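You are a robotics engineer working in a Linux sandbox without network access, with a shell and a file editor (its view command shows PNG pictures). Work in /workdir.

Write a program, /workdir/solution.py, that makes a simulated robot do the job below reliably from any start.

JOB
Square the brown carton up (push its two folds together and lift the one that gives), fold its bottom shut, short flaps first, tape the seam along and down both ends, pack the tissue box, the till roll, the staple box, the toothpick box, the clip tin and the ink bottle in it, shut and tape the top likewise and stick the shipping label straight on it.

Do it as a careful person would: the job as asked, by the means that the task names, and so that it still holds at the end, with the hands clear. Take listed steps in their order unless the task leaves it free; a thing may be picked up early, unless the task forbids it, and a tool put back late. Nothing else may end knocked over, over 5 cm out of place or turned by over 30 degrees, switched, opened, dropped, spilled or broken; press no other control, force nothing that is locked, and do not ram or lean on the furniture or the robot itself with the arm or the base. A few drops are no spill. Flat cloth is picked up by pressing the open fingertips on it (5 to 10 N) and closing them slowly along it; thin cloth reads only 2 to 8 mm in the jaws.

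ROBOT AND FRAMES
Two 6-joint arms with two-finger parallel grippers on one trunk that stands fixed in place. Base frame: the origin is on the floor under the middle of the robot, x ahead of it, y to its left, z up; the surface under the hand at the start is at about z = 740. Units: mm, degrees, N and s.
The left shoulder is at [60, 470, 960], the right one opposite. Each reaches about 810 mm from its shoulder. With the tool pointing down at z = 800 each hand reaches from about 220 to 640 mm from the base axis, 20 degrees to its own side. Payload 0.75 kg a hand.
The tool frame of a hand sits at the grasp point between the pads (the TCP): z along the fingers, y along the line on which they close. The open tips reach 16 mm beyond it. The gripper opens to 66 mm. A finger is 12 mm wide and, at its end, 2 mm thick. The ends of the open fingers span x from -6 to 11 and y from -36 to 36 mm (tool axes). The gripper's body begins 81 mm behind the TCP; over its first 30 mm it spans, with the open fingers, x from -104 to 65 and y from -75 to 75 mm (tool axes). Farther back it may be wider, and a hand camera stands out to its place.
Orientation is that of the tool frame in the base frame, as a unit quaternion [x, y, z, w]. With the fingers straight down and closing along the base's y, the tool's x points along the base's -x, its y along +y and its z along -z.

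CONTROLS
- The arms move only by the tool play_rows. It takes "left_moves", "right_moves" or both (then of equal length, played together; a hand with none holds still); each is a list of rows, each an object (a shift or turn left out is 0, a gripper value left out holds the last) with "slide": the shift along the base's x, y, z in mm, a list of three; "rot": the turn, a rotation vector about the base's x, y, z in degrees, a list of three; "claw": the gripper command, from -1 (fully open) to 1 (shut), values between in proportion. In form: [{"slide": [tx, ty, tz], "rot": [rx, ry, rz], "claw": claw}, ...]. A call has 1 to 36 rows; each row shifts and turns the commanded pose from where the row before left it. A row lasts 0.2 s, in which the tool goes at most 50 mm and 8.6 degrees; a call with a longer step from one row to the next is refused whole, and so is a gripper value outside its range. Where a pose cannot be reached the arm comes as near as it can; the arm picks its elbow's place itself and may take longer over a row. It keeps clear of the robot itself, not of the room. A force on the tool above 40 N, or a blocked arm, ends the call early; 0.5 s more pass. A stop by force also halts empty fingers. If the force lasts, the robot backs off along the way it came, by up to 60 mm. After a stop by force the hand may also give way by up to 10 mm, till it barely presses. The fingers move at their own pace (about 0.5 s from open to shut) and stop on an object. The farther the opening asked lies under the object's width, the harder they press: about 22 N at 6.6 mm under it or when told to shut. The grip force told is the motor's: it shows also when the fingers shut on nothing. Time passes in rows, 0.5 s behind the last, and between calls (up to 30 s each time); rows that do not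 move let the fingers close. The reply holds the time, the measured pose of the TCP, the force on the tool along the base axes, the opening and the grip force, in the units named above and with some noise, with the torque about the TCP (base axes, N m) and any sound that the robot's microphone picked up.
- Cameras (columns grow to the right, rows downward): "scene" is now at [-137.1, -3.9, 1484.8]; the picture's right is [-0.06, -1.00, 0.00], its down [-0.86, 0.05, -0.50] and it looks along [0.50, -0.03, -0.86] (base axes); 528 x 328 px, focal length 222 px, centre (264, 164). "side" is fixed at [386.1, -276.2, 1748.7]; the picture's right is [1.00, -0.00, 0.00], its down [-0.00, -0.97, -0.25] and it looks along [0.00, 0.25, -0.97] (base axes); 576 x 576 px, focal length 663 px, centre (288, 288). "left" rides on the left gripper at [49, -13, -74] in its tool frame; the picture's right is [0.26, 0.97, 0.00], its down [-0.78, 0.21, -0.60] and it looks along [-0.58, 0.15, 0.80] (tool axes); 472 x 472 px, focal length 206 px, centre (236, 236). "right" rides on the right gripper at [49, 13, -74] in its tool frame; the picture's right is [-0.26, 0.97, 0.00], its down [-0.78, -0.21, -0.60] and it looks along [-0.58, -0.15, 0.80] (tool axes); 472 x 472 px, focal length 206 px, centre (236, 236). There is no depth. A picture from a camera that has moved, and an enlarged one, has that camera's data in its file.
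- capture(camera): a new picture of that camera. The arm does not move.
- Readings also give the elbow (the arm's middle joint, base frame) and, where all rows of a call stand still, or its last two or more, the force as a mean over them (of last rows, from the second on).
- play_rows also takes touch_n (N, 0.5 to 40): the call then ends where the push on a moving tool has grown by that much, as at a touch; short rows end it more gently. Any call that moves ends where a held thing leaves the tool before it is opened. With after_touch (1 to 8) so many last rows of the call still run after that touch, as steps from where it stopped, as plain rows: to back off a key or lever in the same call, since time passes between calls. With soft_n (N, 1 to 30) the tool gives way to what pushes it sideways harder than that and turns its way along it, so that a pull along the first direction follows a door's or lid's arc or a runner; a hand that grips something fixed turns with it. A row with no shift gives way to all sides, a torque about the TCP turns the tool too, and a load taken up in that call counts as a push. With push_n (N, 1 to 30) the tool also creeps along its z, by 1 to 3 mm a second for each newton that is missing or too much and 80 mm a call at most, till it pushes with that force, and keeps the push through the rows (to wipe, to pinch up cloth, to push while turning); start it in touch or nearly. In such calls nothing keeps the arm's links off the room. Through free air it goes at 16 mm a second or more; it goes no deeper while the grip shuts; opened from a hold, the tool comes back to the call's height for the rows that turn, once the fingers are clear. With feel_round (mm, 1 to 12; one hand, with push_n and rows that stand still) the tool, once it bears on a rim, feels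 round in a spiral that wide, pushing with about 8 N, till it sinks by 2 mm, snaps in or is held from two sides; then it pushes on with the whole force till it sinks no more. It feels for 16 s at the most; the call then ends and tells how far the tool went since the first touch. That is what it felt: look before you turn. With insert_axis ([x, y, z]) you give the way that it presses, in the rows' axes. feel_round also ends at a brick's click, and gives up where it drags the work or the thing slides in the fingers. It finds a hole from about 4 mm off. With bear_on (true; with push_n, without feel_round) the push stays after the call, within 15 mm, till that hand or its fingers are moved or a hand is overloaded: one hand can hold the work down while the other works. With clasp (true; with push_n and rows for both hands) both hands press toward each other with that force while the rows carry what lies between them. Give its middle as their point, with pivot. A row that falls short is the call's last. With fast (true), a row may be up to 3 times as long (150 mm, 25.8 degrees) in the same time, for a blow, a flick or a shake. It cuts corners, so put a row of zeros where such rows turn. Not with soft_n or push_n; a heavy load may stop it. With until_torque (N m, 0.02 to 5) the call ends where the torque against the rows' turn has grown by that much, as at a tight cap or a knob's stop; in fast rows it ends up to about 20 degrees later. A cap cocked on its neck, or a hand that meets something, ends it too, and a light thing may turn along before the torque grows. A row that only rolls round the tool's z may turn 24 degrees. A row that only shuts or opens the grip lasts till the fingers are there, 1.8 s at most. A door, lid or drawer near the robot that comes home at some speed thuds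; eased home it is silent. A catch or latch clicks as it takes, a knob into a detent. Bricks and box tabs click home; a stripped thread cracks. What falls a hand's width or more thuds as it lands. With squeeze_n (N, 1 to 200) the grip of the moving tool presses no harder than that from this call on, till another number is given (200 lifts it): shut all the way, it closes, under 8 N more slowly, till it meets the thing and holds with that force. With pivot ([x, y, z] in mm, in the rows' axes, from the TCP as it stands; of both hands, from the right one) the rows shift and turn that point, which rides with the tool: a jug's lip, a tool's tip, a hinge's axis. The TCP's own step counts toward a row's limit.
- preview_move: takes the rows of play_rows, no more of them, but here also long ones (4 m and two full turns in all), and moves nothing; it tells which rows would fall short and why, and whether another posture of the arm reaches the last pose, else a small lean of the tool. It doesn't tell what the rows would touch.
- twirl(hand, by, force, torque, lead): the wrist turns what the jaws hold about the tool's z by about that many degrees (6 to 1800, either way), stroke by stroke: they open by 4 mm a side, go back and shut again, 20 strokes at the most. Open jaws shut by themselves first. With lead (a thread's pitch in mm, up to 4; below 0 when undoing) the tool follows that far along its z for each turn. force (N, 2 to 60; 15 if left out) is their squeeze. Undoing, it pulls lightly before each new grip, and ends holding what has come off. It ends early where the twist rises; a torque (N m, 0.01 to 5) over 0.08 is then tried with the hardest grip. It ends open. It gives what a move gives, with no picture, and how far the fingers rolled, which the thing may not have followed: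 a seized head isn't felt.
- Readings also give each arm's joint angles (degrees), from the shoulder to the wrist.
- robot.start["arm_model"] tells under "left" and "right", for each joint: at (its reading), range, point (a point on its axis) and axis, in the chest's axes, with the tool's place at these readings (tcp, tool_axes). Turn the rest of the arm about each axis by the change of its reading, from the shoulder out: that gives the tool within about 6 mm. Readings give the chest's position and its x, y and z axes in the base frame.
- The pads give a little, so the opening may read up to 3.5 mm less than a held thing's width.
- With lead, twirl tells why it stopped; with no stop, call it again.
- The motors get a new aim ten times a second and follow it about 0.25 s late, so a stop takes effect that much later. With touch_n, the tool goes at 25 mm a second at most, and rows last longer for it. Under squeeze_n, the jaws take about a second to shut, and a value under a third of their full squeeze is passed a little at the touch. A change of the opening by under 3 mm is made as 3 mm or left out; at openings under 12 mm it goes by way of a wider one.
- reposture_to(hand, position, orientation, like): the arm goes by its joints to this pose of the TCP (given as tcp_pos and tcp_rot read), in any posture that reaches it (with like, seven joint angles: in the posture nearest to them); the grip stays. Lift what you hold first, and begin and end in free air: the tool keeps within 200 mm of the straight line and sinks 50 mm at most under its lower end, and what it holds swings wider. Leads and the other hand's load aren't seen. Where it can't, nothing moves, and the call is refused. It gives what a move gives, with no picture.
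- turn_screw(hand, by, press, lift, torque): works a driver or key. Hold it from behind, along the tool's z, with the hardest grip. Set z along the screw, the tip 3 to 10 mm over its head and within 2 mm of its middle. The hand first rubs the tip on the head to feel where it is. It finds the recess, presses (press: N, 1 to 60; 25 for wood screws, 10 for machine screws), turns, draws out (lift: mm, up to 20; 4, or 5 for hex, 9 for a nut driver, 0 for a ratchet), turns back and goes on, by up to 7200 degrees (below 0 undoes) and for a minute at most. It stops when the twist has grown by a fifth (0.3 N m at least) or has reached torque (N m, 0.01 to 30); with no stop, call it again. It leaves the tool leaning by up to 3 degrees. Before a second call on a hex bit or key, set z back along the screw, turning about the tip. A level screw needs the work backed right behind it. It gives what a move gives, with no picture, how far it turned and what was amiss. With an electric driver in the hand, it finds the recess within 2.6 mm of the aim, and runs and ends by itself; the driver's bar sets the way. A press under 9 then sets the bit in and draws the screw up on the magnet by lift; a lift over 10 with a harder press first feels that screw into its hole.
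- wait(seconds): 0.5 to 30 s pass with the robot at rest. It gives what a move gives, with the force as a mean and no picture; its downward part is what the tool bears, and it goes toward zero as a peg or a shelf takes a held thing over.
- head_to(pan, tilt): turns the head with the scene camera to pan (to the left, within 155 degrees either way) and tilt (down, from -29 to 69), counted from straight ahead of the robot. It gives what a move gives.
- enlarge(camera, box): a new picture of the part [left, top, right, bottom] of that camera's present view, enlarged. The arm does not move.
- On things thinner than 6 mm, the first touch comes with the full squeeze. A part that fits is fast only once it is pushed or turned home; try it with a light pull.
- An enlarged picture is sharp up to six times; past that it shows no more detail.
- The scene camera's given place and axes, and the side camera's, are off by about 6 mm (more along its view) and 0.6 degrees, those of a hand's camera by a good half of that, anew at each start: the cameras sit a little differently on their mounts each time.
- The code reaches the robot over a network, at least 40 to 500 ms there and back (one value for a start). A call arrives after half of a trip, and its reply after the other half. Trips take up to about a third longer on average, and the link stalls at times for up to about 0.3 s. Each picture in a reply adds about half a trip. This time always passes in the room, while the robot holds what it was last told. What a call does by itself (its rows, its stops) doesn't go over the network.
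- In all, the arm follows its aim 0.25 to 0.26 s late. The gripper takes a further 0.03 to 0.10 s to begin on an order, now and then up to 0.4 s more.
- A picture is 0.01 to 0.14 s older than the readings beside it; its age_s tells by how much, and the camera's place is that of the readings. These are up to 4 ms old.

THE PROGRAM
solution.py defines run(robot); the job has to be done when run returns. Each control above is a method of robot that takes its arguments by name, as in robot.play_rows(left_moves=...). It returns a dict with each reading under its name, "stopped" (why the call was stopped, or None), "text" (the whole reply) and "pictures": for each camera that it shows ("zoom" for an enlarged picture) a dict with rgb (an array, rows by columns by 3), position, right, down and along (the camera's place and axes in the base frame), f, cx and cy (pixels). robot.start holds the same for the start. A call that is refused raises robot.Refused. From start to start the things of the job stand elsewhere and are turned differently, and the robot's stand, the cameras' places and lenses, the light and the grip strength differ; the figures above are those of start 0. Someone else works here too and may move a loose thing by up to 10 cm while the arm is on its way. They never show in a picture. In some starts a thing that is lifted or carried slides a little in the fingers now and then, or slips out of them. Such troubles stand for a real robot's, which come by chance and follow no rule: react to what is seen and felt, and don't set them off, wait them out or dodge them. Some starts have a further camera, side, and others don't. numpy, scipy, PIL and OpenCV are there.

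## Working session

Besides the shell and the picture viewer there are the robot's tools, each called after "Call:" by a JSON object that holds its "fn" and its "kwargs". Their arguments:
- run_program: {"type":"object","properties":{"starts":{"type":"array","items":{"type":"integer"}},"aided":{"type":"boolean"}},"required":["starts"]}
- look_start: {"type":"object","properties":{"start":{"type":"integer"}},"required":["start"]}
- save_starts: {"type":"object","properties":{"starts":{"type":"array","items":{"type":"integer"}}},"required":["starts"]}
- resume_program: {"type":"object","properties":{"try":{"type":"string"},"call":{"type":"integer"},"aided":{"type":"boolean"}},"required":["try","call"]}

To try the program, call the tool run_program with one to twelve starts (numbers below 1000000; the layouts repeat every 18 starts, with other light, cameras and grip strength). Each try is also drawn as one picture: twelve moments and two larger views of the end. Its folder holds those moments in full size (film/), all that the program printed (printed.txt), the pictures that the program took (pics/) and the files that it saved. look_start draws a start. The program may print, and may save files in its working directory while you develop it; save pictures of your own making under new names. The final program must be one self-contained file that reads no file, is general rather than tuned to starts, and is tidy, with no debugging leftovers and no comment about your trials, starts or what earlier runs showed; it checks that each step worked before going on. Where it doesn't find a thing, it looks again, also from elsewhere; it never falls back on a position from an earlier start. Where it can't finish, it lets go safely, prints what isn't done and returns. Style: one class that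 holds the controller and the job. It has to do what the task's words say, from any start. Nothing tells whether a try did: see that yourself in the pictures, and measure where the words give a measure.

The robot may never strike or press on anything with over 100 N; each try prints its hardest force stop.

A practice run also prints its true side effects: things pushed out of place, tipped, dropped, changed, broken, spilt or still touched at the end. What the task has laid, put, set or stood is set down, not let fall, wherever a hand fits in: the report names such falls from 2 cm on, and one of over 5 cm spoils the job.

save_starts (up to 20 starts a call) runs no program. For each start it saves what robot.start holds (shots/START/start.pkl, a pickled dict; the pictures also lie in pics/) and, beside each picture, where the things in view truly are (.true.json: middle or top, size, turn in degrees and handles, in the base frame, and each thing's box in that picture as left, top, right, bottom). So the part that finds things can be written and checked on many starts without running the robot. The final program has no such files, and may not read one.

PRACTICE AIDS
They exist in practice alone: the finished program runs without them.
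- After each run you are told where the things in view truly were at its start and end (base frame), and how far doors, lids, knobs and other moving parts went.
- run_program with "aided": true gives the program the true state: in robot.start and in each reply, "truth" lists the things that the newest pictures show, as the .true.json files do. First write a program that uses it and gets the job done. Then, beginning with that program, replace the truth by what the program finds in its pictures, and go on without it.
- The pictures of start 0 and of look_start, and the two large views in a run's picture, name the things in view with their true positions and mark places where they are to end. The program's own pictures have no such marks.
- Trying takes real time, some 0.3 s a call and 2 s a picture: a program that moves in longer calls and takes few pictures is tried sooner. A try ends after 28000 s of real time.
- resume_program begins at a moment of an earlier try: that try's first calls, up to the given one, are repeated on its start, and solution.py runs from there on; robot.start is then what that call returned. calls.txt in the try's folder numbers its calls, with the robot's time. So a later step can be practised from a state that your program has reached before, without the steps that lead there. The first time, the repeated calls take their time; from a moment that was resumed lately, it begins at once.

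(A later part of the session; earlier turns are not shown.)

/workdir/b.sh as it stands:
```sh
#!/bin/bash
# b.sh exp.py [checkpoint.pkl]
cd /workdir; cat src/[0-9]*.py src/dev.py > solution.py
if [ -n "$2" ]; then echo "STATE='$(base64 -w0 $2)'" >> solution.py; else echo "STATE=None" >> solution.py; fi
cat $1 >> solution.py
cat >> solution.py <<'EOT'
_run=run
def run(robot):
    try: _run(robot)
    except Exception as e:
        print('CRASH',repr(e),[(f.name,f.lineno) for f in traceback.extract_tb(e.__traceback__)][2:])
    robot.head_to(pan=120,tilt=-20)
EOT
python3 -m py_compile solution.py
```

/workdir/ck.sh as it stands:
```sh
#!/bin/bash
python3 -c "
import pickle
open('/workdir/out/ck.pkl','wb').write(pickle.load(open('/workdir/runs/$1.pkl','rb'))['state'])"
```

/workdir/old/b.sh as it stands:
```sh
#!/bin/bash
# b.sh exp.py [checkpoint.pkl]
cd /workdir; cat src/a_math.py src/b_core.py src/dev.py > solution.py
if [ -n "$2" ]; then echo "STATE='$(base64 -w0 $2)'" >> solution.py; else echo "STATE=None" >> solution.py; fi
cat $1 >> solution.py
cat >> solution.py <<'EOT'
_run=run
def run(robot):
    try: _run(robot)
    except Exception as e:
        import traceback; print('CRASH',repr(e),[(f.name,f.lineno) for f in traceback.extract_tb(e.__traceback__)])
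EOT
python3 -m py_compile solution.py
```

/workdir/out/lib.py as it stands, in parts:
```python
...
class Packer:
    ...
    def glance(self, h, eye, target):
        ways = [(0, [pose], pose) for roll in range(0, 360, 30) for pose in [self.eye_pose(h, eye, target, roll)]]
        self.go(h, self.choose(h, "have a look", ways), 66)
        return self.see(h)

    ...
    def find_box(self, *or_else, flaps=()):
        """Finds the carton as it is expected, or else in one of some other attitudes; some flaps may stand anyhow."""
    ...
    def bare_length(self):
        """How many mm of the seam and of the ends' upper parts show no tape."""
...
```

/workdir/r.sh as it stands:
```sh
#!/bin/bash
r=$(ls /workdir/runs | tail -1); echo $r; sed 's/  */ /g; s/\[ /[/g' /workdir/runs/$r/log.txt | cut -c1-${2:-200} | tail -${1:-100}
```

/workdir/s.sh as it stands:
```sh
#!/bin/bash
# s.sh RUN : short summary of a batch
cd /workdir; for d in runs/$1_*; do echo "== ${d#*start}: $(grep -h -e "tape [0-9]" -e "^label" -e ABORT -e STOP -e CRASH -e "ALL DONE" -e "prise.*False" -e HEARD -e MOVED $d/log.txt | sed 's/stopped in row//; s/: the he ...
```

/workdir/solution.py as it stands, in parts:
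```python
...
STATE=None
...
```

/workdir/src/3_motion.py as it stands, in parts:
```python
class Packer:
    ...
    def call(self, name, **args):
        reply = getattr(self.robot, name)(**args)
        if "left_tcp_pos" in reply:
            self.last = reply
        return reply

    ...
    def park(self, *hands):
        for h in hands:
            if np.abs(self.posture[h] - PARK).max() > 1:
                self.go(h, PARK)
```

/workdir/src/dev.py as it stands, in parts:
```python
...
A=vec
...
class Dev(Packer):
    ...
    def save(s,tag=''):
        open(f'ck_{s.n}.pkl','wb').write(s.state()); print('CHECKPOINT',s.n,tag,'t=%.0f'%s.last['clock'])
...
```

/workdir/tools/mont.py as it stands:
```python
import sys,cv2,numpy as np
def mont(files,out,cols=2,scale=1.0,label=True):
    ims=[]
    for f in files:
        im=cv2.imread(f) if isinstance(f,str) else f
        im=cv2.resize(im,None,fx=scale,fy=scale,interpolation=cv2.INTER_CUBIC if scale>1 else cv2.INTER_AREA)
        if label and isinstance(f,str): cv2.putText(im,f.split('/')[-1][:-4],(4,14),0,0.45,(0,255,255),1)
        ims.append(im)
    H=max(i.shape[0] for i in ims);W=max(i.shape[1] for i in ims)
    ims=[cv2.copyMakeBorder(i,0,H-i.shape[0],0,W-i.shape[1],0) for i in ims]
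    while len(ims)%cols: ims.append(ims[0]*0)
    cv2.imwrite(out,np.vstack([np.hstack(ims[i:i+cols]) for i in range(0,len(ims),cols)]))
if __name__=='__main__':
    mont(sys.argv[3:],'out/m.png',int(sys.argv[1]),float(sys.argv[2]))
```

Call:
{"fn": "run_program", "kwargs": {"starts": [75,84,86,87,88,89,90,93,101,103], "aided": true}}

```text
start 75: the program ran to its end; ended at 1424 s after 893 calls; force stops 0; side effects: none; picture: runs/135_start75/film.png
truly, at the start (base frame, mm): brown carton middle [462.0, -32.0, 742.0], turned -90.0 degrees; tissue box middle [451.0, 301.0, 768.0], turned -5.0 degrees; brown carton inside top [417.0, -31.0, 823.0], turned -90.0 degrees; till roll middle [438.0, 145.0, 776.0], turned -95.0 degrees; staple box middle [354.0, 308.0, 761.0], turned -5.0 degrees; toothpick box middle [341.0, 153.0, 763.0], turned -5.0 degrees; clip tin middle [348.0, 231.0, 762.0], turned -95.0 degrees; ink bottle middle [444.0, 223.0, 779.0], turned -95.0 degrees; shipping label middle [559.0, 213.0, 823.0], turned -95.0 degrees; goods board middle [479.0, 220.0, 744.0], turned -95.0 degrees; label feeder middle [585.0, 211.0, 785.0], turned -95.0 degrees; brown carton front bottom flap middle [370.0, -31.0, 742.0], turned to 0.0 degrees (shut 90.0, open 0.0); brown carton left bottom flap middle [374.0, -6.0, 748.0], turned to 0.0 degrees (shut 90.0, open 0.0); brown carton back bottom flap middle [370.0, -191.0, 751.0], turned to 0.0 degrees (shut 90.0, open 0.0); brown carton left wall middle [462.0, -6.0, 748.0], turned to 2.0 degrees (shut 90.0, open 0.0); brown carton back wall middle [462.0, -191.0, 751.0], turned to 178.0 degrees (shut 90.0, open 0.0)
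truly, at the end (base frame, mm): brown carton middle [442.0, -144.0, 792.0], turned -85.0 degrees; tissue box middle [394.0, -201.0, 767.0], turned -36.0 degrees; till roll middle [395.0, -87.0, 776.0], turned 132.0 degrees; staple box middle [330.0, -106.0, 760.0], turned 138.0 degrees; toothpick box middle [330.0, -108.0, 788.0], turned 139.0 degrees; clip tin middle [390.0, -202.0, 801.0], turned 48.0 degrees; ink bottle middle [313.0, -163.0, 775.0], turned -104.0 degrees; shipping label middle [317.0, -132.0, 845.0], turned -174.0 degrees; red tape gun middle [482.0, -372.0, 777.0], turned -1.0 degrees; brown carton right wall middle [370.0, -259.0, 792.0], turned to 89.3 degrees (shut 90.0, open 0.0); brown carton right top flap middle [366.0, -219.0, 839.0], turned to 90.0 degrees (shut 90.0, open 0.0); tape gun board middle [500.0, -378.0, 744.0], turned -92.0 degrees; brown carton back top flap middle [319.0, -158.0, 843.0], turned to 90.3 degrees (shut 90.0, open 0.0); brown carton front top flap middle [401.0, -148.0, 843.0], turned to 90.2 degrees (shut 90.0, open 0.0)
truly, parts that move: brown carton front bottom flap turns from 90 (shut) to 0 (open) degrees: 0 at the start, -1.7 to 90.3 on the way, 90 at the end; brown carton left bottom flap turns from 90 (shut) to 0 (open) degrees: 0 at the start, 0 to 99.9 on the way, 89.7 at the end; brown carton back bottom flap turns from 90 (shut) to 0 (open) degrees: 0 at the start, -6.8 to 90.3 on the way, 90 at the end; brown carton left wall turns from 90 (shut) to 0 (open) degrees: 2 at the start, 2 to 135 on the way, 89.3 at the end; brown carton back wall turns from 90 (shut) to 0 (open) degrees: 178 at the start, 45 to 178 on the way, 90.7 at the end; brown carton left top flap turns from 90 (shut) to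 0 (open) degrees: 0 at the start, -0.4 to 96.2 on the way, 90 at the end; brown carton front top flap turns from 90 (shut) to 0 (open) degrees: 0 at the start, -5.4 to 90.3 on the way, 90.2 at the end; brown carton right bottom flap turns from 90 (shut) to 0 (open) degrees: -0 at the start, -0 to 103.2 on the way, 89.8 at the end

start 84: the program ran to its end; ended at 1524 s after 817 calls; force stops 0; side effects: none; picture: runs/135_start84/film.png
truly, at the start (base frame, mm): tissue box middle [419.0, 191.0, 768.0], turned 7.0 degrees; brown carton inside top [461.0, -133.0, 823.0], turned -83.0 degrees; till roll middle [437.0, 36.0, 776.0], turned -83.0 degrees; staple box middle [322.0, 180.0, 761.0], turned 7.0 degrees; toothpick box middle [340.0, 25.0, 763.0], turned 7.0 degrees; clip tin middle [331.0, 103.0, 762.0], turned -83.0 degrees; ink bottle middle [428.0, 114.0, 779.0], turned -83.0 degrees; shipping label middle [542.0, 127.0, 823.0], turned -83.0 degrees; brown carton back bottom flap middle [433.0, -298.0, 751.0], turned to 0.0 degrees (shut 90.0, open 0.0); brown carton front bottom flap middle [415.0, -139.0, 742.0], turned to 0.0 degrees (shut 90.0, open 0.0); brown carton left bottom flap middle [416.0, -113.0, 748.0], turned to 0.0 degrees (shut 90.0, open 0.0); brown carton back wall middle [524.0, -287.0, 751.0], turned to 178.0 degrees (shut 90.0, open 0.0); brown carton left wall middle [502.0, -103.0, 748.0], turned to 2.0 degrees (shut 90.0, open 0.0); brown carton left top flap middle [589.0, -93.0, 748.0], turned to 0.0 degrees (shut 90.0, open 0.0); brown carton back top flap middle [615.0, -277.0, 751.0], turned to 0.0 degrees (shut 90.0, open 0.0); brown carton front top flap middle [596.0, -118.0, 742.0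], turned to 0.0 degrees (shut 90.0, open 0.0)
truly, at the end (base frame, mm): brown carton middle [444.0, -202.0, 792.0], turned -87.0 degrees; tissue box middle [391.0, -258.0, 767.0], turned -40.0 degrees; brown carton inside top [362.0, -205.0, 748.0], turned -87.0 degrees; till roll middle [400.0, -143.0, 776.0], turned -98.0 degrees; staple box middle [334.0, -162.0, 760.0], turned 134.0 degrees; toothpick box middle [338.0, -160.0, 788.0], turned 135.0 degrees; clip tin middle [392.0, -262.0, 801.0], turned 176.0 degrees; ink bottle middle [313.0, -218.0, 775.0], turned 27.0 degrees; shipping label middle [321.0, -196.0, 845.0], turned -178.0 degrees; red tape gun middle [479.0, -507.0, 777.0], turned -3.0 degrees; brown carton right top flap middle [364.0, -274.0, 839.0], turned to 90.0 degrees (shut 90.0, open 0.0); brown carton right wall middle [367.0, -315.0, 792.0], turned to 87.9 degrees (shut 90.0, open 0.0); tape gun board middle [495.0, -507.0, 744.0], turned -93.0 degrees; brown carton back top flap middle [321.0, -213.0, 843.0], turned to 90.3 degrees (shut 90.0, open 0.0); brown carton front top flap middle [403.0, -203.0, 843.0], turned to 90.1 degrees (shut 90.0, open 0.0); brown carton back wall middle [281.0, -214.0, 792.0], turned to 92.1 degrees (shut 90.0, open 0.0)
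truly, parts that move: brown carton back bottom flap turns from 90 (shut) to 0 (open) degrees: 0 at the start, -7.1 to 90.3 on the way, 90 at the end; brown carton front bottom flap turns from 90 (shut) to 0 (open) degrees: 0 at the start, -1.5 to 90.3 on the way, 90 at the end; brown carton left bottom flap turns from 90 (shut) to 0 (open) degrees: 0 at the start, 0 to 99.8 on the way, 89.7 at the end; brown carton back wall turns from 90 (shut) to 0 (open) degrees: 178 at the start, 45 to 178 on the way, 92.1 at the end; brown carton left wall turns from 90 (shut) to 0 (open) degrees: 2 at the start, 2 to 135 on the way, 87.9 at the end; brown carton left top flap turns from 90 (shut) to 0 (open) degrees: 0 at the start, -1.6 to 97.7 on the way, 90 at the end; brown carton back top flap turns from 90 (shut) to 0 (open) degrees: 0 at the start, 0 to 90.3 on the way, 90.3 at the end; brown carton front top flap turns from 90 (shut) to 0 (open) degrees: 0 at the start, -4.5 to 90.3 on the way, 90.1 at the end

start 86: the program ran to its end; ended at 1790 s after 900 calls; force stops 0; side effects: none; picture: runs/135_start86/film.png
truly, at the start (base frame, mm): brown carton middle [451.0, -82.0, 742.0], turned -97.0 degrees; tissue box middle [400.0, 284.0, 768.0], turned 33.0 degrees; brown carton inside top [406.0, -76.0, 823.0], turned -97.0 degrees; till roll middle [484.0, 153.0, 776.0], turned -57.0 degrees; staple box middle [319.0, 232.0, 761.0], turned 33.0 degrees; toothpick box middle [402.0, 101.0, 763.0], turned 33.0 degrees; clip tin middle [361.0, 166.0, 762.0], turned -57.0 degrees; ink bottle middle [442.0, 218.0, 779.0], turned -57.0 degrees; shipping label middle [539.0, 280.0, 823.0], turned -57.0 degrees; brown carton left bottom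 flap middle [367.0, -46.0, 748.0], turned to 0.0 degrees (shut 90.0, open 0.0); brown carton front bottom flap middle [360.0, -70.0, 742.0], turned to 0.0 degrees (shut 90.0, open 0.0); goods board middle [472.0, 237.0, 744.0], turned -57.0 degrees; brown carton back bottom flap middle [339.0, -229.0, 751.0], turned to 0.0 degrees (shut 90.0, open 0.0); label feeder middle [561.0, 294.0, 785.0], turned -57.0 degrees; brown carton left wall middle [454.0, -57.0, 748.0], turned to 2.0 degrees (shut 90.0, open 0.0); brown carton back wall middle [430.0, -241.0, 751.0], turned to 178.0 degrees (shut 90.0, open 0.0)
truly, at the end (base frame, mm): brown carton middle [447.0, -201.0, 792.0], turned -89.0 degrees; tissue box middle [393.0, -258.0, 767.0], turned 138.0 degrees; brown carton inside top [365.0, -203.0, 748.0], turned -89.0 degrees; till roll middle [402.0, -146.0, 776.0], turned 125.0 degrees; staple box middle [341.0, -158.0, 760.0], turned 134.0 degrees; toothpick box middle [339.0, -157.0, 788.0], turned 134.0 degrees; clip tin middle [392.0, -257.0, 801.0], turned 42.0 degrees; ink bottle middle [315.0, -213.0, 775.0], turned -110.0 degrees; shipping label middle [325.0, -183.0, 845.0], turned -179.0 degrees; red tape gun middle [414.0, -465.0, 777.0], turned -17.0 degrees; tape gun board middle [428.0, -472.0, 744.0], turned -108.0 degrees; brown carton right top flap middle [365.0, -272.0, 839.0], turned to 90.0 degrees (shut 90.0, open 0.0); brown carton right wall middle [367.0, -312.0, 792.0], turned to 87.9 degrees (shut 90.0, open 0.0); brown carton back top flap middle [324.0, -209.0, 843.0], turned to 90.3 degrees (shut 90.0, open 0.0); brown carton front top flap middle [406.0, -202.0, 843.0], turned to 90.2 degrees (shut 90.0, open 0.0); brown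 carton back wall middle [284.0, -210.0, 792.0], turned to 92.1 degrees (shut 90.0, open 0.0)
truly, parts that move: brown carton left bottom flap turns from 90 (shut) to 0 (open) degrees: 0 at the start, -0.6 to 94.9 on the way, 89.7 at the end; brown carton front bottom flap turns from 90 (shut) to 0 (open) degrees: 0 at the start, -1.5 to 90.3 on the way, 90 at the end; brown carton back bottom flap turns from 90 (shut) to 0 (open) degrees: 0 at the start, -7.9 to 90.3 on the way, 90 at the end; brown carton left wall turns from 90 (shut) to 0 (open) degrees: 2 at the start, 2 to 135 on the way, 87.9 at the end; brown carton back wall turns from 90 (shut) to 0 (open) degrees: 178 at the start, 45 to 178 on the way, 92.1 at the end; brown carton right bottom flap turns from 90 (shut) to 0 (open) degrees: -0 at the start, -0 to 103.5 on the way, 89.8 at the end; brown carton left top flap turns from 90 (shut) to 0 (open) degrees: 0 at the start, -1.6 to 100 on the way, 90 at the end; brown carton front top flap turns from 90 (shut) to 0 (open) degrees: 0 at the start, -7.1 to 90.3 on the way, 90.2 at the end

start 87: the program ran to its end; ended at 1416 s after 871 calls; force stops 0; side effects: none; picture: runs/135_start87/film.png
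truly, at the start (base frame, mm): tissue box middle [477.0, 318.0, 768.0], turned -26.0 degrees; brown carton inside top [410.0, -88.0, 823.0], turned -97.0 degrees; till roll middle [408.0, 178.0, 776.0], turned -116.0 degrees; staple box middle [390.0, 361.0, 761.0], turned -26.0 degrees; toothpick box middle [321.0, 222.0, 763.0], turned -26.0 degrees; clip tin middle [355.0, 291.0, 762.0], turned -116.0 degrees; ink bottle middle [442.0, 248.0, 779.0], turned -116.0 degrees; shipping label middle [545.0, 197.0, 823.0], turned -116.0 degrees; brown carton left bottom flap middle [370.0, -58.0, 748.0], turned to 0.0 degrees (shut 90.0, open 0.0); brown carton front bottom flap middle [363.0, -82.0, 742.0], turned to 0.0 degrees (shut 90.0, open 0.0); brown carton back bottom flap middle [344.0, -241.0, 751.0], turned to 0.0 degrees (shut 90.0, open 0.0); brown carton left wall middle [457.0, -69.0, 748.0], turned to 2.0 degrees (shut 90.0, open 0.0); goods board middle [474.0, 233.0, 744.0], turned -116.0 degrees; brown carton back wall middle [434.0, -252.0, 751.0], turned to 178.0 degrees (shut 90.0, open 0.0); label feeder middle [568.0, 186.0, 785.0], turned -116.0 degrees; brown carton left top flap middle [544.0, -79.0, 748.0], turned to 0.0 degrees (shut 90.0, open 0.0)
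truly, at the end (base frame, mm): brown carton middle [455.0, -196.0, 792.0], turned -85.0 degrees; tissue box middle [404.0, -258.0, 767.0], turned 142.0 degrees; brown carton inside top [374.0, -203.0, 748.0], turned -85.0 degrees; till roll middle [406.0, -141.0, 776.0], turned 112.0 degrees; staple box middle [348.0, -159.0, 760.0], turned -43.0 degrees; toothpick box middle [344.0, -157.0, 788.0], turned -43.0 degrees; clip tin middle [407.0, -258.0, 801.0], turned -5.0 degrees; ink bottle middle [325.0, -215.0, 775.0], turned -124.0 degrees; shipping label middle [333.0, -184.0, 845.0], turned -176.0 degrees; red tape gun middle [433.0, -439.0, 777.0], turned -1.0 degrees; brown carton right top flap middle [379.0, -270.0, 839.0], turned to 90.0 degrees (shut 90.0, open 0.0); tape gun board middle [453.0, -444.0, 744.0], turned -92.0 degrees; brown carton right wall middle [382.0, -311.0, 792.0], turned to 89.1 degrees (shut 90.0, open 0.0); brown carton back top flap middle [333.0, -209.0, 843.0], turned to 90.3 degrees (shut 90.0, open 0.0); brown carton front top flap middle [414.0, -200.0, 843.0], turned to 90.2 degrees (shut 90.0, open 0.0); brown carton back wall middle [292.0, -213.0, 792.0], turned to 90.9 degrees (shut 90.0, open 0.0)
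truly, parts that move: brown carton left bottom flap turns from 90 (shut) to 0 (open) degrees: 0 at the start, -0.7 to 97.6 on the way, 89.7 at the end; brown carton front bottom flap turns from 90 (shut) to 0 (open) degrees: 0 at the start, -1.4 to 90.3 on the way, 90 at the end; brown carton back bottom flap turns from 90 (shut) to 0 (open) degrees: 0 at the start, -7.8 to 90.3 on the way, 90 at the end; brown carton left wall turns from 90 (shut) to 0 (open) degrees: 2 at the start, 2 to 135 on the way, 89.1 at the end; brown carton back wall turns from 90 (shut) to 0 (open) degrees: 178 at the start, 45 to 178 on the way, 90.9 at the end; brown carton left top flap turns from 90 (shut) to 0 (open) degrees: 0 at the start, -0.8 to 95.6 on the way, 90 at the end; brown carton right bottom flap turns from 90 (shut) to 0 (open) degrees: -0 at the start, -0.1 to 104.9 on the way, 89.8 at the end; brown carton front top flap turns from 90 (shut) to 0 (open) degrees: 0 at the start, -7.8 to 90.3 on the way, 90.2 at the end

start 88: the program ran to its end; ended at 1647 s after 928 calls; force stops 0; side effects: none; picture: runs/135_start88/film.png
truly, at the start (base frame, mm): tissue box middle [549.0, 165.0, 768.0], turned -105.0 degrees; brown carton inside top [495.0, -169.0, 823.0], turned -109.0 degrees; till roll middle [398.0, 206.0, 776.0], turned 165.0 degrees; staple box middle [574.0, 259.0, 761.0], turned -105.0 degrees; toothpick box middle [423.0, 300.0, 763.0], turned -105.0 degrees; clip tin middle [499.0, 279.0, 762.0], turned 165.0 degrees; ink bottle middle [473.0, 186.0, 779.0], turned 165.0 degrees; shipping label middle [443.0, 75.0, 823.0], turned 165.0 degrees; label feeder middle [437.0, 50.0, 785.0], turned 165.0 degrees; goods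 board middle [464.0, 152.0, 744.0], turned 165.0 degrees; brown carton front bottom flap middle [451.0, -154.0, 742.0], turned to 0.0 degrees (shut 90.0, open 0.0); brown carton left bottom flap middle [463.0, -132.0, 748.0], turned to 0.0 degrees (shut 90.0, open 0.0); brown carton back bottom flap middle [400.0, -306.0, 751.0], turned to 0.0 degrees (shut 90.0, open 0.0); brown carton left wall middle [545.0, -159.0, 748.0], turned to 2.0 degrees (shut 90.0, open 0.0); brown carton back wall middle [487.0, -335.0, 751.0], turned to 178.0 degrees (shut 90.0, open 0.0); brown carton left top flap middle [628.0, -187.0, 748.0], turned to 0.0 degrees (shut 90.0, open 0.0)
truly, at the end (base frame, mm): brown carton middle [496.0, -209.0, 792.0], turned -87.0 degrees; tissue box middle [443.0, -265.0, 767.0], turned -40.0 degrees; brown carton inside top [415.0, -213.0, 748.0], turned -87.0 degrees; till roll middle [449.0, -155.0, 776.0], turned 72.0 degrees; staple box middle [389.0, -169.0, 760.0], turned -45.0 degrees; toothpick box middle [384.0, -168.0, 788.0], turned 135.0 degrees; clip tin middle [442.0, -264.0, 801.0], turned 145.0 degrees; ink bottle middle [370.0, -224.0, 775.0], turned -104.0 degrees; shipping label middle [376.0, -194.0, 845.0], turned -177.0 degrees; brown carton right top flap middle [417.0, -282.0, 839.0], turned to 90.0 degrees (shut 90.0, open 0.0); red tape gun middle [511.0, -565.0, 777.0], turned 12.0 degrees; brown carton right wall middle [420.0, -322.0, 792.0], turned to 87.9 degrees (shut 90.0, open 0.0); tape gun board middle [530.0, -568.0, 744.0], turned -79.0 degrees; brown carton back top flap middle [374.0, -220.0, 843.0], turned to 90.3 degrees (shut 90.0, open 0.0); brown carton back wall middle [333.0, -222.0, 792.0],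 turned to 92.1 degrees (shut 90.0, open 0.0); brown carton front top flap middle [456.0, -211.0, 843.0], turned to 90.2 degrees (shut 90.0, open 0.0)
truly, parts that move: brown carton front bottom flap turns from 90 (shut) to 0 (open) degrees: 0 at the start, -3.1 to 90.3 on the way, 90 at the end; brown carton left bottom flap turns from 90 (shut) to 0 (open) degrees: 0 at the start, 0 to 95.6 on the way, 89.7 at the end; brown carton back bottom flap turns from 90 (shut) to 0 (open) degrees: 0 at the start, -8.8 to 90.3 on the way, 90 at the end; brown carton left wall turns from 90 (shut) to 0 (open) degrees: 2 at the start, 2 to 135 on the way, 87.9 at the end; brown carton back wall turns from 90 (shut) to 0 (open) degrees: 178 at the start, 45 to 178 on the way, 92.1 at the end; brown carton left top flap turns from 90 (shut) to 0 (open) degrees: 0 at the start, -3.4 to 97 on the way, 90 at the end; brown carton back top flap turns from 90 (shut) to 0 (open) degrees: 0 at the start, 0 to 90.3 on the way, 90.3 at the end; brown carton right bottom flap turns from 90 (shut) to 0 (open) degrees: -0 at the start, -0 to 104.9 on the way, 89.7 at the end

start 89: the program ran to its end; ended at 1401 s after 811 calls; force stops 1, the hardest at 40 N; side effects: none; picture: runs/135_start89/film.png
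truly, at the start (base frame, mm): tissue box middle [423.0, 228.0, 768.0], turned 3.0 degrees; brown carton inside top [448.0, -116.0, 823.0], turned -88.0 degrees; till roll middle [431.0, 73.0, 776.0], turned -87.0 degrees; staple box middle [326.0, 224.0, 761.0], turned 3.0 degrees; toothpick box middle [334.0, 68.0, 763.0], turned 3.0 degrees; clip tin middle [330.0, 146.0, 762.0], turned -87.0 degrees; ink bottle middle [427.0, 151.0, 779.0], turned -87.0 degrees; shipping label middle [541.0, 156.0, 823.0], turned -87.0 degrees; brown carton left bottom flap middle [404.0, -92.0, 748.0], turned to 0.0 degrees (shut 90.0, open 0.0); brown carton front bottom flap middle [401.0, -118.0, 742.0], turned to 0.0 degrees (shut 90.0, open 0.0); brown carton left wall middle [491.0, -89.0, 748.0], turned to 2.0 degrees (shut 90.0, open 0.0); brown carton back bottom flap middle [406.0, -277.0, 751.0], turned to 0.0 degrees (shut 90.0, open 0.0); brown carton back wall middle [498.0, -274.0, 751.0], turned to 178.0 degrees (shut 90.0, open 0.0); brown carton left top flap middle [579.0, -86.0, 748.0], turned to 0.0 degrees (shut 90.0, open 0.0); brown carton front top flap middle [583.0, -111.0, 742.0], turned to 0.0 degrees (shut 90.0, open 0.0); goods board middle [462.0, 152.0, 744.0], turned -87.0 degrees
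truly, at the end (base frame, mm): brown carton middle [463.0, -194.0, 792.0], turned -84.0 degrees; tissue box middle [413.0, -254.0, 767.0], turned -37.0 degrees; brown carton inside top [382.0, -203.0, 748.0], turned -84.0 degrees; till roll middle [412.0, -140.0, 776.0], turned -99.0 degrees; staple box middle [350.0, -160.0, 760.0], turned 139.0 degrees; toothpick box middle [349.0, -157.0, 788.0], turned 139.0 degrees; clip tin middle [414.0, -253.0, 801.0], turned 176.0 degrees; ink bottle middle [334.0, -214.0, 775.0], turned -34.0 degrees; shipping label middle [344.0, -183.0, 845.0], turned -173.0 degrees; red tape gun middle [496.0, -485.0, 777.0], turned -8.0 degrees; brown carton right top flap middle [389.0, -269.0, 839.0], turned to 90.0 degrees (shut 90.0, open 0.0); brown carton right wall middle [393.0, -309.0, 792.0], turned to 89.5 degrees (shut 90.0, open 0.0); tape gun board middle [511.0, -492.0, 744.0], turned -97.0 degrees; brown carton back top flap middle [341.0, -208.0, 843.0], turned to 90.3 degrees (shut 90.0, open 0.0); brown carton front top flap middle [423.0, -198.0, 843.0], turned to 90.2 degrees (shut 90.0, open 0.0); brown carton back wall middle [300.0, -212.0, 792.0], turned to 90.5 degrees (shut 90.0, open 0.0)
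truly, parts that move: brown carton left bottom flap turns from 90 (shut) to 0 (open) degrees: 0 at the start, -0.5 to 102 on the way, 89.7 at the end; brown carton front bottom flap turns from 90 (shut) to 0 (open) degrees: 0 at the start, -1.5 to 90.3 on the way, 90 at the end; brown carton left wall turns from 90 (shut) to 0 (open) degrees: 2 at the start, 2 to 135 on the way, 89.5 at the end; brown carton back bottom flap turns from 90 (shut) to 0 (open) degrees: 0 at the start, -7 to 90.3 on the way, 90 at the end; brown carton back wall turns from 90 (shut) to 0 (open) degrees: 178 at the start, 45 to 178 on the way, 90.5 at the end; brown carton left top flap turns from 90 (shut) to 0 (open) degrees: 0 at the start, -1.5 to 100.6 on the way, 90 at the end; brown carton front top flap turns from 90 (shut) to 0 (open) degrees: 0 at the start, -4.2 to 90.3 on the way, 90.2 at the end; brown carton right bottom flap turns from 90 (shut) to 0 (open) degrees: -0 at the start, -0 to 102.8 on the way, 89.8 at the end

start 90: the program ran to its end; ended at 1535 s after 825 calls; force stops 0; side effects: none; picture: runs/135_start90/film.png
truly, at the start (base frame, mm): brown carton middle [420.0, -77.0, 742.0], turned -102.0 degrees; tissue box middle [375.0, 215.0, 768.0], turned 78.0 degrees; brown carton inside top [376.0, -68.0, 823.0], turned -102.0 degrees; till roll middle [528.0, 184.0, 776.0], turned -12.0 degrees; staple box middle [355.0, 120.0, 761.0], turned 78.0 degrees; toothpick box middle [508.0, 89.0, 763.0], turned 78.0 degrees; clip tin middle [432.0, 104.0, 762.0], turned -12.0 degrees; ink bottle middle [451.0, 199.0, 779.0], turned -12.0 degrees; shipping label middle [474.0, 312.0, 823.0], turned -12.0 degrees; brown carton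 left bottom flap middle [340.0, -34.0, 748.0], turned to 0.0 degrees (shut 90.0, open 0.0); brown carton front bottom flap middle [331.0, -58.0, 742.0], turned to 0.0 degrees (shut 90.0, open 0.0); brown carton back bottom flap middle [297.0, -214.0, 751.0], turned to 0.0 degrees (shut 90.0, open 0.0); brown carton left wall middle [425.0, -52.0, 748.0], turned to 2.0 degrees (shut 90.0, open 0.0); brown carton back wall middle [386.0, -233.0, 751.0], turned to 178.0 degrees (shut 90.0, open 0.0); label feeder middle [479.0, 337.0, 785.0], turned -12.0 degrees; goods board middle [458.0, 233.0, 744.0], turned -12.0 degrees
truly, at the end (base frame, mm): brown carton middle [455.0, -200.0, 792.0], turned -87.0 degrees; tissue box middle [404.0, -262.0, 767.0], turned -40.0 degrees; brown carton inside top [373.0, -205.0, 748.0], turned -87.0 degrees; till roll middle [408.0, -144.0, 776.0], turned 160.0 degrees; staple box middle [346.0, -155.0, 760.0], turned 136.0 degrees; toothpick box middle [346.0, -161.0, 788.0], turned 136.0 degrees; clip tin middle [405.0, -261.0, 801.0], turned -112.0 degrees; ink bottle middle [324.0, -215.0, 775.0], turned -61.0 degrees; shipping label middle [332.0, -184.0, 845.0], turned -176.0 degrees; red tape gun middle [369.0, -466.0, 777.0], turned 6.0 degrees; tape gun board middle [383.0, -467.0, 744.0], turned -85.0 degrees; brown carton right top flap middle [376.0, -273.0, 839.0], turned to 90.0 degrees (shut 90.0, open 0.0); brown carton right wall middle [380.0, -314.0, 792.0], turned to 88.0 degrees (shut 90.0, open 0.0); label feeder middle [479.0, 337.0, 785.0], turned -12.0 degrees; brown carton back top flap middle [333.0, -212.0, 843.0], turned to 90.2 degrees (shut 90.0, open 0.0); brown carton front top flap middle [414.0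, -202.0, 843.0], turned to 90.2 degrees (shut 90.0, open 0.0)
truly, parts that move: brown carton left bottom flap turns from 90 (shut) to 0 (open) degrees: 0 at the start, 0 to 97.8 on the way, 89.7 at the end; brown carton front bottom flap turns from 90 (shut) to 0 (open) degrees: 0 at the start, -1.5 to 90.3 on the way, 90 at the end; brown carton back bottom flap turns from 90 (shut) to 0 (open) degrees: 0 at the start, -7.2 to 90.3 on the way, 90 at the end; brown carton left wall turns from 90 (shut) to 0 (open) degrees: 2 at the start, 2 to 135 on the way, 88 at the end; brown carton back wall turns from 90 (shut) to 0 (open) degrees: 178 at the start, 45 to 178 on the way, 92 at the end; brown carton back top flap turns from 90 (shut) to 0 (open) degrees: 0 at the start, -0.1 to 90.3 on the way, 90.2 at the end; brown carton left top flap turns from 90 (shut) to 0 (open) degrees: 0 at the start, -2.7 to 99.4 on the way, 90 at the end; brown carton front top flap turns from 90 (shut) to 0 (open) degrees: 0 at the start, -7.1 to 90.3 on the way, 90.2 at the end

start 93: the program ran to its end; ended at 1442 s after 879 calls; force stops 0; side effects: none; picture: runs/135_start93/film.png
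truly, at the start (base frame, mm): brown carton middle [462.0, -32.0, 742.0], turned -90.0 degrees; tissue box middle [451.0, 301.0, 768.0], turned -5.0 degrees; brown carton inside top [417.0, -31.0, 823.0], turned -90.0 degrees; till roll middle [438.0, 145.0, 776.0], turned -95.0 degrees; staple box middle [354.0, 308.0, 761.0], turned -5.0 degrees; toothpick box middle [341.0, 153.0, 763.0], turned -5.0 degrees; clip tin middle [348.0, 231.0, 762.0], turned -95.0 degrees; ink bottle middle [444.0, 223.0, 779.0], turned -95.0 degrees; shipping label middle [559.0, 213.0, 823.0], turned -95.0 degrees; brown carton back bottom flap middle [370.0, -191.0, 751.0], turned to 0.0 degrees (shut 90.0, open 0.0); brown carton front bottom flap middle [370.0, -31.0, 742.0], turned to 0.0 degrees (shut 90.0, open 0.0); brown carton left bottom flap middle [374.0, -6.0, 748.0], turned to 0.0 degrees (shut 90.0, open 0.0); brown carton back wall middle [462.0, -191.0, 751.0], turned to 178.0 degrees (shut 90.0, open 0.0); brown carton left wall middle [462.0, -6.0, 748.0], turned to 2.0 degrees (shut 90.0, open 0.0); brown carton left top flap middle [549.0, -7.0, 748.0], turned to 0.0 degrees (shut 90.0, open 0.0); brown carton back top flap middle [553.0, -192.0, 751.0], turned to 0.0 degrees (shut 90.0, open 0.0)
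truly, at the end (base frame, mm): brown carton middle [447.0, -146.0, 792.0], turned -85.0 degrees; tissue box middle [398.0, -208.0, 767.0], turned -38.0 degrees; brown carton inside top [365.0, -154.0, 748.0], turned -85.0 degrees; till roll middle [399.0, -89.0, 776.0], turned 132.0 degrees; staple box middle [335.0, -108.0, 760.0], turned 139.0 degrees; toothpick box middle [334.0, -108.0, 788.0], turned 138.0 degrees; clip tin middle [396.0, -207.0, 801.0], turned 91.0 degrees; ink bottle middle [317.0, -165.0, 775.0], turned -103.0 degrees; shipping label middle [323.0, -131.0, 845.0], turned -175.0 degrees; red tape gun middle [483.0, -372.0, 777.0], turned -1.0 degrees; brown carton right wall middle [375.0, -261.0, 792.0], turned to 89.3 degrees (shut 90.0, open 0.0); brown carton right top flap middle [371.0, -221.0, 839.0], turned to 90.0 degrees (shut 90.0, open 0.0); tape gun board middle [502.0, -375.0, 744.0], turned -93.0 degrees; brown carton back top flap middle [324.0, -160.0, 843.0], turned to 90.3 degrees (shut 90.0, open 0.0); brown carton front top flap middle [406.0, -150.0, 843.0], turned to 90.2 degrees (shut 90.0, open 0.0)
truly, parts that move: brown carton back bottom flap turns from 90 (shut) to 0 (open) degrees: 0 at the start, -6.7 to 90.3 on the way, 90 at the end; brown carton front bottom flap turns from 90 (shut) to 0 (open) degrees: 0 at the start, -1.5 to 90.3 on the way, 90 at the end; brown carton left bottom flap turns from 90 (shut) to 0 (open) degrees: 0 at the start, 0 to 100.2 on the way, 89.7 at the end; brown carton back wall turns from 90 (shut) to 0 (open) degrees: 178 at the start, 45 to 178 on the way, 90.7 at the end; brown carton left wall turns from 90 (shut) to 0 (open) degrees: 2 at the start, 2 to 135 on the way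, 89.3 at the end; brown carton left top flap turns from 90 (shut) to 0 (open) degrees: 0 at the start, -0.1 to 99.9 on the way, 90 at the end; brown carton back top flap turns from 90 (shut) to 0 (open) degrees: 0 at the start, 0 to 90.3 on the way, 90.3 at the end; brown carton front top flap turns from 90 (shut) to 0 (open) degrees: 0 at the start, -6 to 90.3 on the way, 90.2 at the end

start 101: the program ran to its end; ended at 1784 s after 974 calls; force stops 0; side effects: none; picture: runs/135_start101/film.png
truly, at the start (base frame, mm): brown carton middle [515.0, -139.0, 742.0], turned -98.0 degrees; tissue box middle [579.0, 96.0, 768.0], turned -159.0 degrees; brown carton inside top [471.0, -133.0, 823.0], turned -98.0 degrees; till roll middle [523.0, 242.0, 776.0], turned 111.0 degrees; staple box middle [670.0, 131.0, 761.0], turned -159.0 degrees; toothpick box middle [614.0, 276.0, 763.0], turned -159.0 degrees; clip tin middle [642.0, 204.0, 762.0], turned 111.0 degrees; ink bottle middle [551.0, 169.0, 779.0], turned 111.0 degrees; shipping label middle [444.0, 128.0, 823.0], turned 111.0 degrees; brown carton left bottom flap middle [432.0, -103.0, 748.0], turned to 0.0 degrees (shut 90.0, open 0.0); brown carton front bottom flap middle [425.0, -127.0, 742.0], turned to 0.0 degrees (shut 90.0, open 0.0); brown carton left wall middle [519.0, -115.0, 748.0], turned to 2.0 degrees (shut 90.0, open 0.0); brown carton back bottom flap middle [403.0, -286.0, 751.0], turned to 0.0 degrees (shut 90.0, open 0.0); label feeder middle [420.0, 119.0, 785.0], turned 111.0 degrees; brown carton back wall middle [494.0, -298.0, 751.0], turned to 178.0 degrees (shut 90.0, open 0.0); brown carton left top flap middle [605.0, -126.0, 748.0], turned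 to 0.0 degrees (shut 90.0, open 0.0)
truly, at the end (base frame, mm): brown carton middle [443.0, -202.0, 792.0], turned -89.0 degrees; tissue box middle [388.0, -260.0, 767.0], turned 137.0 degrees; brown carton inside top [362.0, -203.0, 748.0], turned -89.0 degrees; till roll middle [400.0, -146.0, 776.0], turned 92.0 degrees; staple box middle [334.0, -155.0, 760.0], turned -46.0 degrees; toothpick box middle [335.0, -158.0, 788.0], turned -46.0 degrees; clip tin middle [388.0, -256.0, 801.0], turned -20.0 degrees; ink bottle middle [318.0, -212.0, 775.0], turned -141.0 degrees; shipping label middle [322.0, -171.0, 845.0], turned -179.0 degrees; red tape gun middle [442.0, -546.0, 777.0], turned 1.0 degrees; tape gun board middle [458.0, -551.0, 744.0], turned -90.0 degrees; brown carton right top flap middle [361.0, -272.0, 839.0], turned to 90.0 degrees (shut 90.0, open 0.0); brown carton right wall middle [363.0, -313.0, 792.0], turned to 88.0 degrees (shut 90.0, open 0.0); brown carton back top flap middle [321.0, -209.0, 843.0], turned to 90.3 degrees (shut 90.0, open 0.0); brown carton front top flap middle [403.0, -203.0, 843.0], turned to 90.2 degrees (shut 90.0, open 0.0); brown carton back wall middle [280.0, -209.0, 792.0], turned to 92.0 degrees (shut 90.0, open 0.0)
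truly, parts that move: brown carton left bottom flap turns from 90 (shut) to 0 (open) degrees: 0 at the start, -0.2 to 100 on the way, 89.7 at the end; brown carton front bottom flap turns from 90 (shut) to 0 (open) degrees: 0 at the start, -1.5 to 90.3 on the way, 90 at the end; brown carton left wall turns from 90 (shut) to 0 (open) degrees: 2 at the start, 2 to 135 on the way, 88 at the end; brown carton back bottom flap turns from 90 (shut) to 0 (open) degrees: 0 at the start, -7.4 to 90.3 on the way, 90 at the end; brown carton back wall turns from 90 (shut) to 0 (open) degrees: 178 at the start, 45 to 178 on the way, 92 at the end; brown carton left top flap turns from 90 (shut) to 0 (open) degrees: 0 at the start, -3.5 to 97.1 on the way, 90 at the end; brown carton right bottom flap turns from 90 (shut) to 0 (open) degrees: -0 at the start, -0 to 105.1 on the way, 89.8 at the end; brown carton front top flap turns from 90 (shut) to 0 (open) degrees: 0 at the start, -7 to 90.3 on the way, 90.2 at the end

start 103: the program ran to its end; ended at 1889 s after 1028 calls; force stops 0; side effects: none; picture: runs/135_start103/film.png
truly, at the start (base frame, mm): tissue box middle [664.0, 107.0, 768.0], turned -115.0 degrees; brown carton inside top [466.0, -198.0, 823.0], turned -99.0 degrees; till roll middle [522.0, 172.0, 776.0], turned 155.0 degrees; staple box middle [704.0, 195.0, 761.0], turned -115.0 degrees; toothpick box middle [563.0, 260.0, 763.0], turned -115.0 degrees; clip tin middle [634.0, 228.0, 762.0], turned 155.0 degrees; ink bottle middle [593.0, 139.0, 779.0], turned 155.0 degrees; shipping label middle [545.0, 35.0, 823.0], turned 155.0 degrees; brown carton left bottom flap middle [427.0, -167.0, 748.0], turned to 0.0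 degrees (shut 90.0, open 0.0); brown carton front bottom flap middle [420.0, -191.0, 742.0], turned to 0.0 degrees (shut 90.0, open 0.0); label feeder middle [534.0, 11.0, 785.0], turned 155.0 degrees; brown carton left wall middle [514.0, -180.0, 748.0], turned to 2.0 degrees (shut 90.0, open 0.0); brown carton back bottom flap middle [396.0, -349.0, 751.0], turned to 0.0 degrees (shut 90.0, open 0.0)
truly, at the end (base frame, mm): brown carton middle [479.0, -203.0, 792.0], turned -84.0 degrees; tissue box middle [429.0, -262.0, 767.0], turned 142.0 degrees; brown carton inside top [397.0, -211.0, 748.0], turned -84.0 degrees; till roll middle [433.0, -145.0, 776.0], turned 83.0 degrees; staple box middle [367.0, -165.0, 760.0], turned -41.0 degrees; toothpick box middle [369.0, -165.0, 788.0], turned -41.0 degrees; clip tin middle [428.0, -260.0, 801.0], turned 53.0 degrees; ink bottle middle [350.0, -223.0, 775.0], turned -83.0 degrees; shipping label middle [356.0, -179.0, 845.0], turned -175.0 degrees; red tape gun middle [451.0, -597.0, 777.0], turned 15.0 degrees; brown carton right top flap middle [404.0, -278.0, 839.0], turned to 90.0 degrees (shut 90.0, open 0.0); tape gun board middle [471.0, -596.0, 744.0], turned -76.0 degrees; brown carton right wall middle [408.0, -318.0, 792.0], turned to 89.3 degrees (shut 90.0, open 0.0); brown carton back top flap middle [357.0, -217.0, 843.0], turned to 90.3 degrees (shut 90.0, open 0.0); brown carton front top flap middle [438.0, -207.0, 843.0], turned to 90.2 degrees (shut 90.0, open 0.0); brown carton back wall middle [316.0, -221.0, 792.0], turned to 90.7 degrees (shut 90.0, open 0.0)
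truly, parts that move: brown carton left bottom flap turns from 90 (shut) to 0 (open) degrees: 0 at the start, -0.4 to 98.4 on the way, 89.7 at the end; brown carton front bottom flap turns from 90 (shut) to 0 (open) degrees: 0 at the start, -2 to 90.3 on the way, 90 at the end; brown carton left wall turns from 90 (shut) to 0 (open) degrees: 2 at the start, 2 to 135 on the way, 89.3 at the end; brown carton back bottom flap turns from 90 (shut) to 0 (open) degrees: 0 at the start, -6 to 90.3 on the way, 90 at the end; brown carton back wall turns from 90 (shut) to 0 (open) degrees: 178 at the start, 45 to 178 on the way, 90.7 at the end; brown carton back top flap turns from 90 (shut) to 0 (open) degrees: 0 at the start, 0 to 90.3 on the way, 90.3 at the end; brown carton right bottom flap turns from 90 (shut) to 0 (open) degrees: -0 at the start, -0 to 104.4 on the way, 89.8 at the end; brown carton left top flap turns from 90 (shut) to 0 (open) degrees: 0 at the start, -1.3 to 97.9 on the way, 90 at the end
```

```bash
cd /workdir; ./s.sh 135
```

```text
== 101: [328] T 877766665 655443333;[517] closer right toothpick box MOVED q=0.09;[926] T 555555542 444555555;label q=0.82 at [-35 -40] yaw -0.1;ALL DONE;
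== 103: [142] STOP  2 (right) left;[341] T 767777752 987766666;[360] STOP  2 (right) left;[985] T 655444443 999988776;label q=0.81 at [-37 -39] yaw -1.5;ALL DONE;
== 75: [126] STOP  3 (right) left;[327] T 445455530 999999999;[345] STOP  1 (right) left;[530] closer right clip tin MOVED q=0.06;[846] T 566565556 999999999;label q=0.76 at [-26 -42] yaw 0.1;ALL DONE;
== 84: [337] T 679898871 876655544;[355] STOP  2 (right) left;[768] T 334333333 766667776;label q=0.80 at [-14 -42] yaw -0.5;ALL DONE;
== 86: [377] T 445555441 999999999;[855] T 777777776 999999999;label q=0.84 at [-24 -40] yaw -0.4;ALL DONE;
== 87: [146] STOP  1 (right) left;[342] T 544455555 999999999;[360] STOP  3 (right) left;[826] T 999999992 999999999;label q=0.83 at [-24 -39] yaw -0.7;ALL DONE;
== 88: [358] T 544434456 755544444;[882] T 554343332 998778888;label q=0.71 at [-24 -38] yaw -0.0;ALL DONE;
== 89: [90] STOP  4 (right): the force on the tool passed its limit at 40 N (the readings are from after the;[341] T 655776782 998776655;[766] T 434333441 755554444;label q=0.83 at [-25 -36] yaw 0.9;ALL DONE;
== 90: [218] STOP  6 (right) left;[346] T 756666666 999999999;[366] STOP  1 (right) left;[548] STOP  1 (left) left;[778] T 887788761 999999999;label q=0.82 at [-26 -41] yaw 0.2;ALL DONE;
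== 93: [329] T 456665555 999999999;[347] STOP  3 (right) left;[414] closer left toothpick box MOVED q=0.16;[834] T 445443333 999999999;label q=0.83 at [-28 -40] yaw -0.8;ALL DONE;
```

```bash
cd /workdir && python3 - <<'EOF'
from PIL import Image
im=Image.open('runs/135_start84/film.png'); im.crop((760,600,1160,1000)).resize((800,800)).save('out/a.png')
EOF
ls runs/135_start84/pics | tail -4; grep CHECKPOINT runs/135_start84/log.txt; ls runs/135_start84 | tail -3; cat > e.py <<'EOF'
def run(robot):
    b=Dev(robot,STATE)
    b.find_box()
    m=b.things['sheet'][0][1]
    v=b.glance('right',A(m[0]-330,m[1],1020),A(m[0]-60,m[1],880))
    for box in ((116,60,356,300),(136,130,256,250),(226,130,346,250)): b.call('enlarge',camera='right',box=list(box))
    b.park('right')
    b.bare_length()
EOF
```

```text
877_zoom.json
877_zoom.png
878_zoom.json
878_zoom.png
CHECKPOINT 64 square_up t=96
CHECKPOINT 139 shut t=266
CHECKPOINT 197 tape t=384
CHECKPOINT 338 turn_over t=617
CHECKPOINT 362 pack t=682
CHECKPOINT 586 shut t=1097
CHECKPOINT 636 tape t=1202
CHECKPOINT 769 label_box t=1430
v_0777_seek.pkl
v_0783_box.pkl
v_0814_box.pkl
```

```bash
cd /workdir && ./ck.sh 135_start84/v_0814_box; ./b.sh e.py out/ck.pkl
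```

```text
(no output)
```

Call:
{"fn": "resume_program", "kwargs": {"try": "135_start84", "call": 813, "aided": true}}

```text
start 84: the program ran to its end; ended at 1549 s after 15 calls; force stops 0; side effects: none; picture: runs/136_start84/film.png
truly, at the start (base frame, mm): tissue box middle [419.0, 191.0, 768.0], turned 7.0 degrees; brown carton inside top [461.0, -133.0, 823.0], turned -83.0 degrees; till roll middle [437.0, 36.0, 776.0], turned -83.0 degrees; staple box middle [322.0, 180.0, 761.0], turned 7.0 degrees; toothpick box middle [340.0, 25.0, 763.0], turned 7.0 degrees; clip tin middle [331.0, 103.0, 762.0], turned -83.0 degrees; ink bottle middle [428.0, 114.0, 779.0], turned -83.0 degrees; shipping label middle [542.0, 127.0, 823.0], turned -83.0 degrees; brown carton back bottom flap middle [433.0, -298.0, 751.0], turned to 0.0 degrees (shut 90.0, open 0.0); brown carton front bottom flap middle [415.0, -139.0, 742.0], turned to 0.0 degrees (shut 90.0, open 0.0); brown carton left bottom flap middle [416.0, -113.0, 748.0], turned to 0.0 degrees (shut 90.0, open 0.0); brown carton back wall middle [524.0, -287.0, 751.0], turned to 178.0 degrees (shut 90.0, open 0.0); brown carton left wall middle [502.0, -103.0, 748.0], turned to 2.0 degrees (shut 90.0, open 0.0); brown carton left top flap middle [589.0, -93.0, 748.0], turned to 0.0 degrees (shut 90.0, open 0.0); brown carton back top flap middle [615.0, -277.0, 751.0], turned to 0.0 degrees (shut 90.0, open 0.0); brown carton front top flap middle [596.0, -118.0, 742.0], turned to 0.0 degrees (shut 90.0, open 0.0)
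truly, at the end (base frame, mm): brown carton middle [444.0, -202.0, 792.0], turned -87.0 degrees; tissue box middle [391.0, -258.0, 767.0], turned -40.0 degrees; brown carton inside top [362.0, -205.0, 748.0], turned -87.0 degrees; till roll middle [400.0, -143.0, 776.0], turned -98.0 degrees; staple box middle [334.0, -162.0, 760.0], turned 134.0 degrees; toothpick box middle [338.0, -160.0, 788.0], turned 135.0 degrees; clip tin middle [392.0, -262.0, 801.0], turned 176.0 degrees; ink bottle middle [313.0, -218.0, 775.0], turned 27.0 degrees; shipping label middle [321.0, -196.0, 845.0], turned -178.0 degrees; red tape gun middle [479.0, -507.0, 777.0], turned -3.0 degrees; brown carton right top flap middle [364.0, -274.0, 839.0], turned to 90.0 degrees (shut 90.0, open 0.0); brown carton right wall middle [367.0, -315.0, 792.0], turned to 87.9 degrees (shut 90.0, open 0.0); tape gun board middle [495.0, -507.0, 744.0], turned -93.0 degrees; brown carton back top flap middle [321.0, -213.0, 843.0], turned to 90.3 degrees (shut 90.0, open 0.0); brown carton front top flap middle [403.0, -203.0, 843.0], turned to 90.1 degrees (shut 90.0, open 0.0); brown carton back wall middle [281.0, -214.0, 792.0], turned to 92.1 degrees (shut 90.0, open 0.0)
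truly, parts that move: brown carton back bottom flap turns from 90 (shut) to 0 (open) degrees: 0 at the start, -7.1 to 90.3 on the way, 90 at the end; brown carton front bottom flap turns from 90 (shut) to 0 (open) degrees: 0 at the start, -1.5 to 90.3 on the way, 90 at the end; brown carton left bottom flap turns from 90 (shut) to 0 (open) degrees: 0 at the start, 0 to 99.8 on the way, 89.7 at the end; brown carton back wall turns from 90 (shut) to 0 (open) degrees: 178 at the start, 45 to 178 on the way, 92.1 at the end; brown carton left wall turns from 90 (shut) to 0 (open) degrees: 2 at the start, 2 to 135 on the way, 87.9 at the end; brown carton left top flap turns from 90 (shut) to 0 (open) degrees: 0 at the start, -1.6 to 97.7 on the way, 90 at the end; brown carton back top flap turns from 90 (shut) to 0 (open) degrees: 0 at the start, -0.2 to 90.3 on the way, 90.3 at the end; brown carton front top flap turns from 90 (shut) to 0 (open) degrees: 0 at the start, -4.5 to 90.3 on the way, 90.1 at the end
```

```bash
cd /workdir && ./r.sh 10; r=$(ls runs | tail -1); ls runs/$r/pics/*.png | tail -8; python3 tools/mont.py 3 1.1 $(ls runs/$r/pics/*.png | tail -6)
```

```text
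136_start84
[826] tape 999978799889999999999 333333344 666677676
runs/136_start84/pics/877_zoom.png
runs/136_start84/pics/879_right.png
runs/136_start84/pics/880_zoom.png
runs/136_start84/pics/881_zoom.png
runs/136_start84/pics/882_zoom.png
runs/136_start84/pics/884_zoom.png
runs/136_start84/pics/886_left.png
runs/136_start84/pics/889_right.png
```

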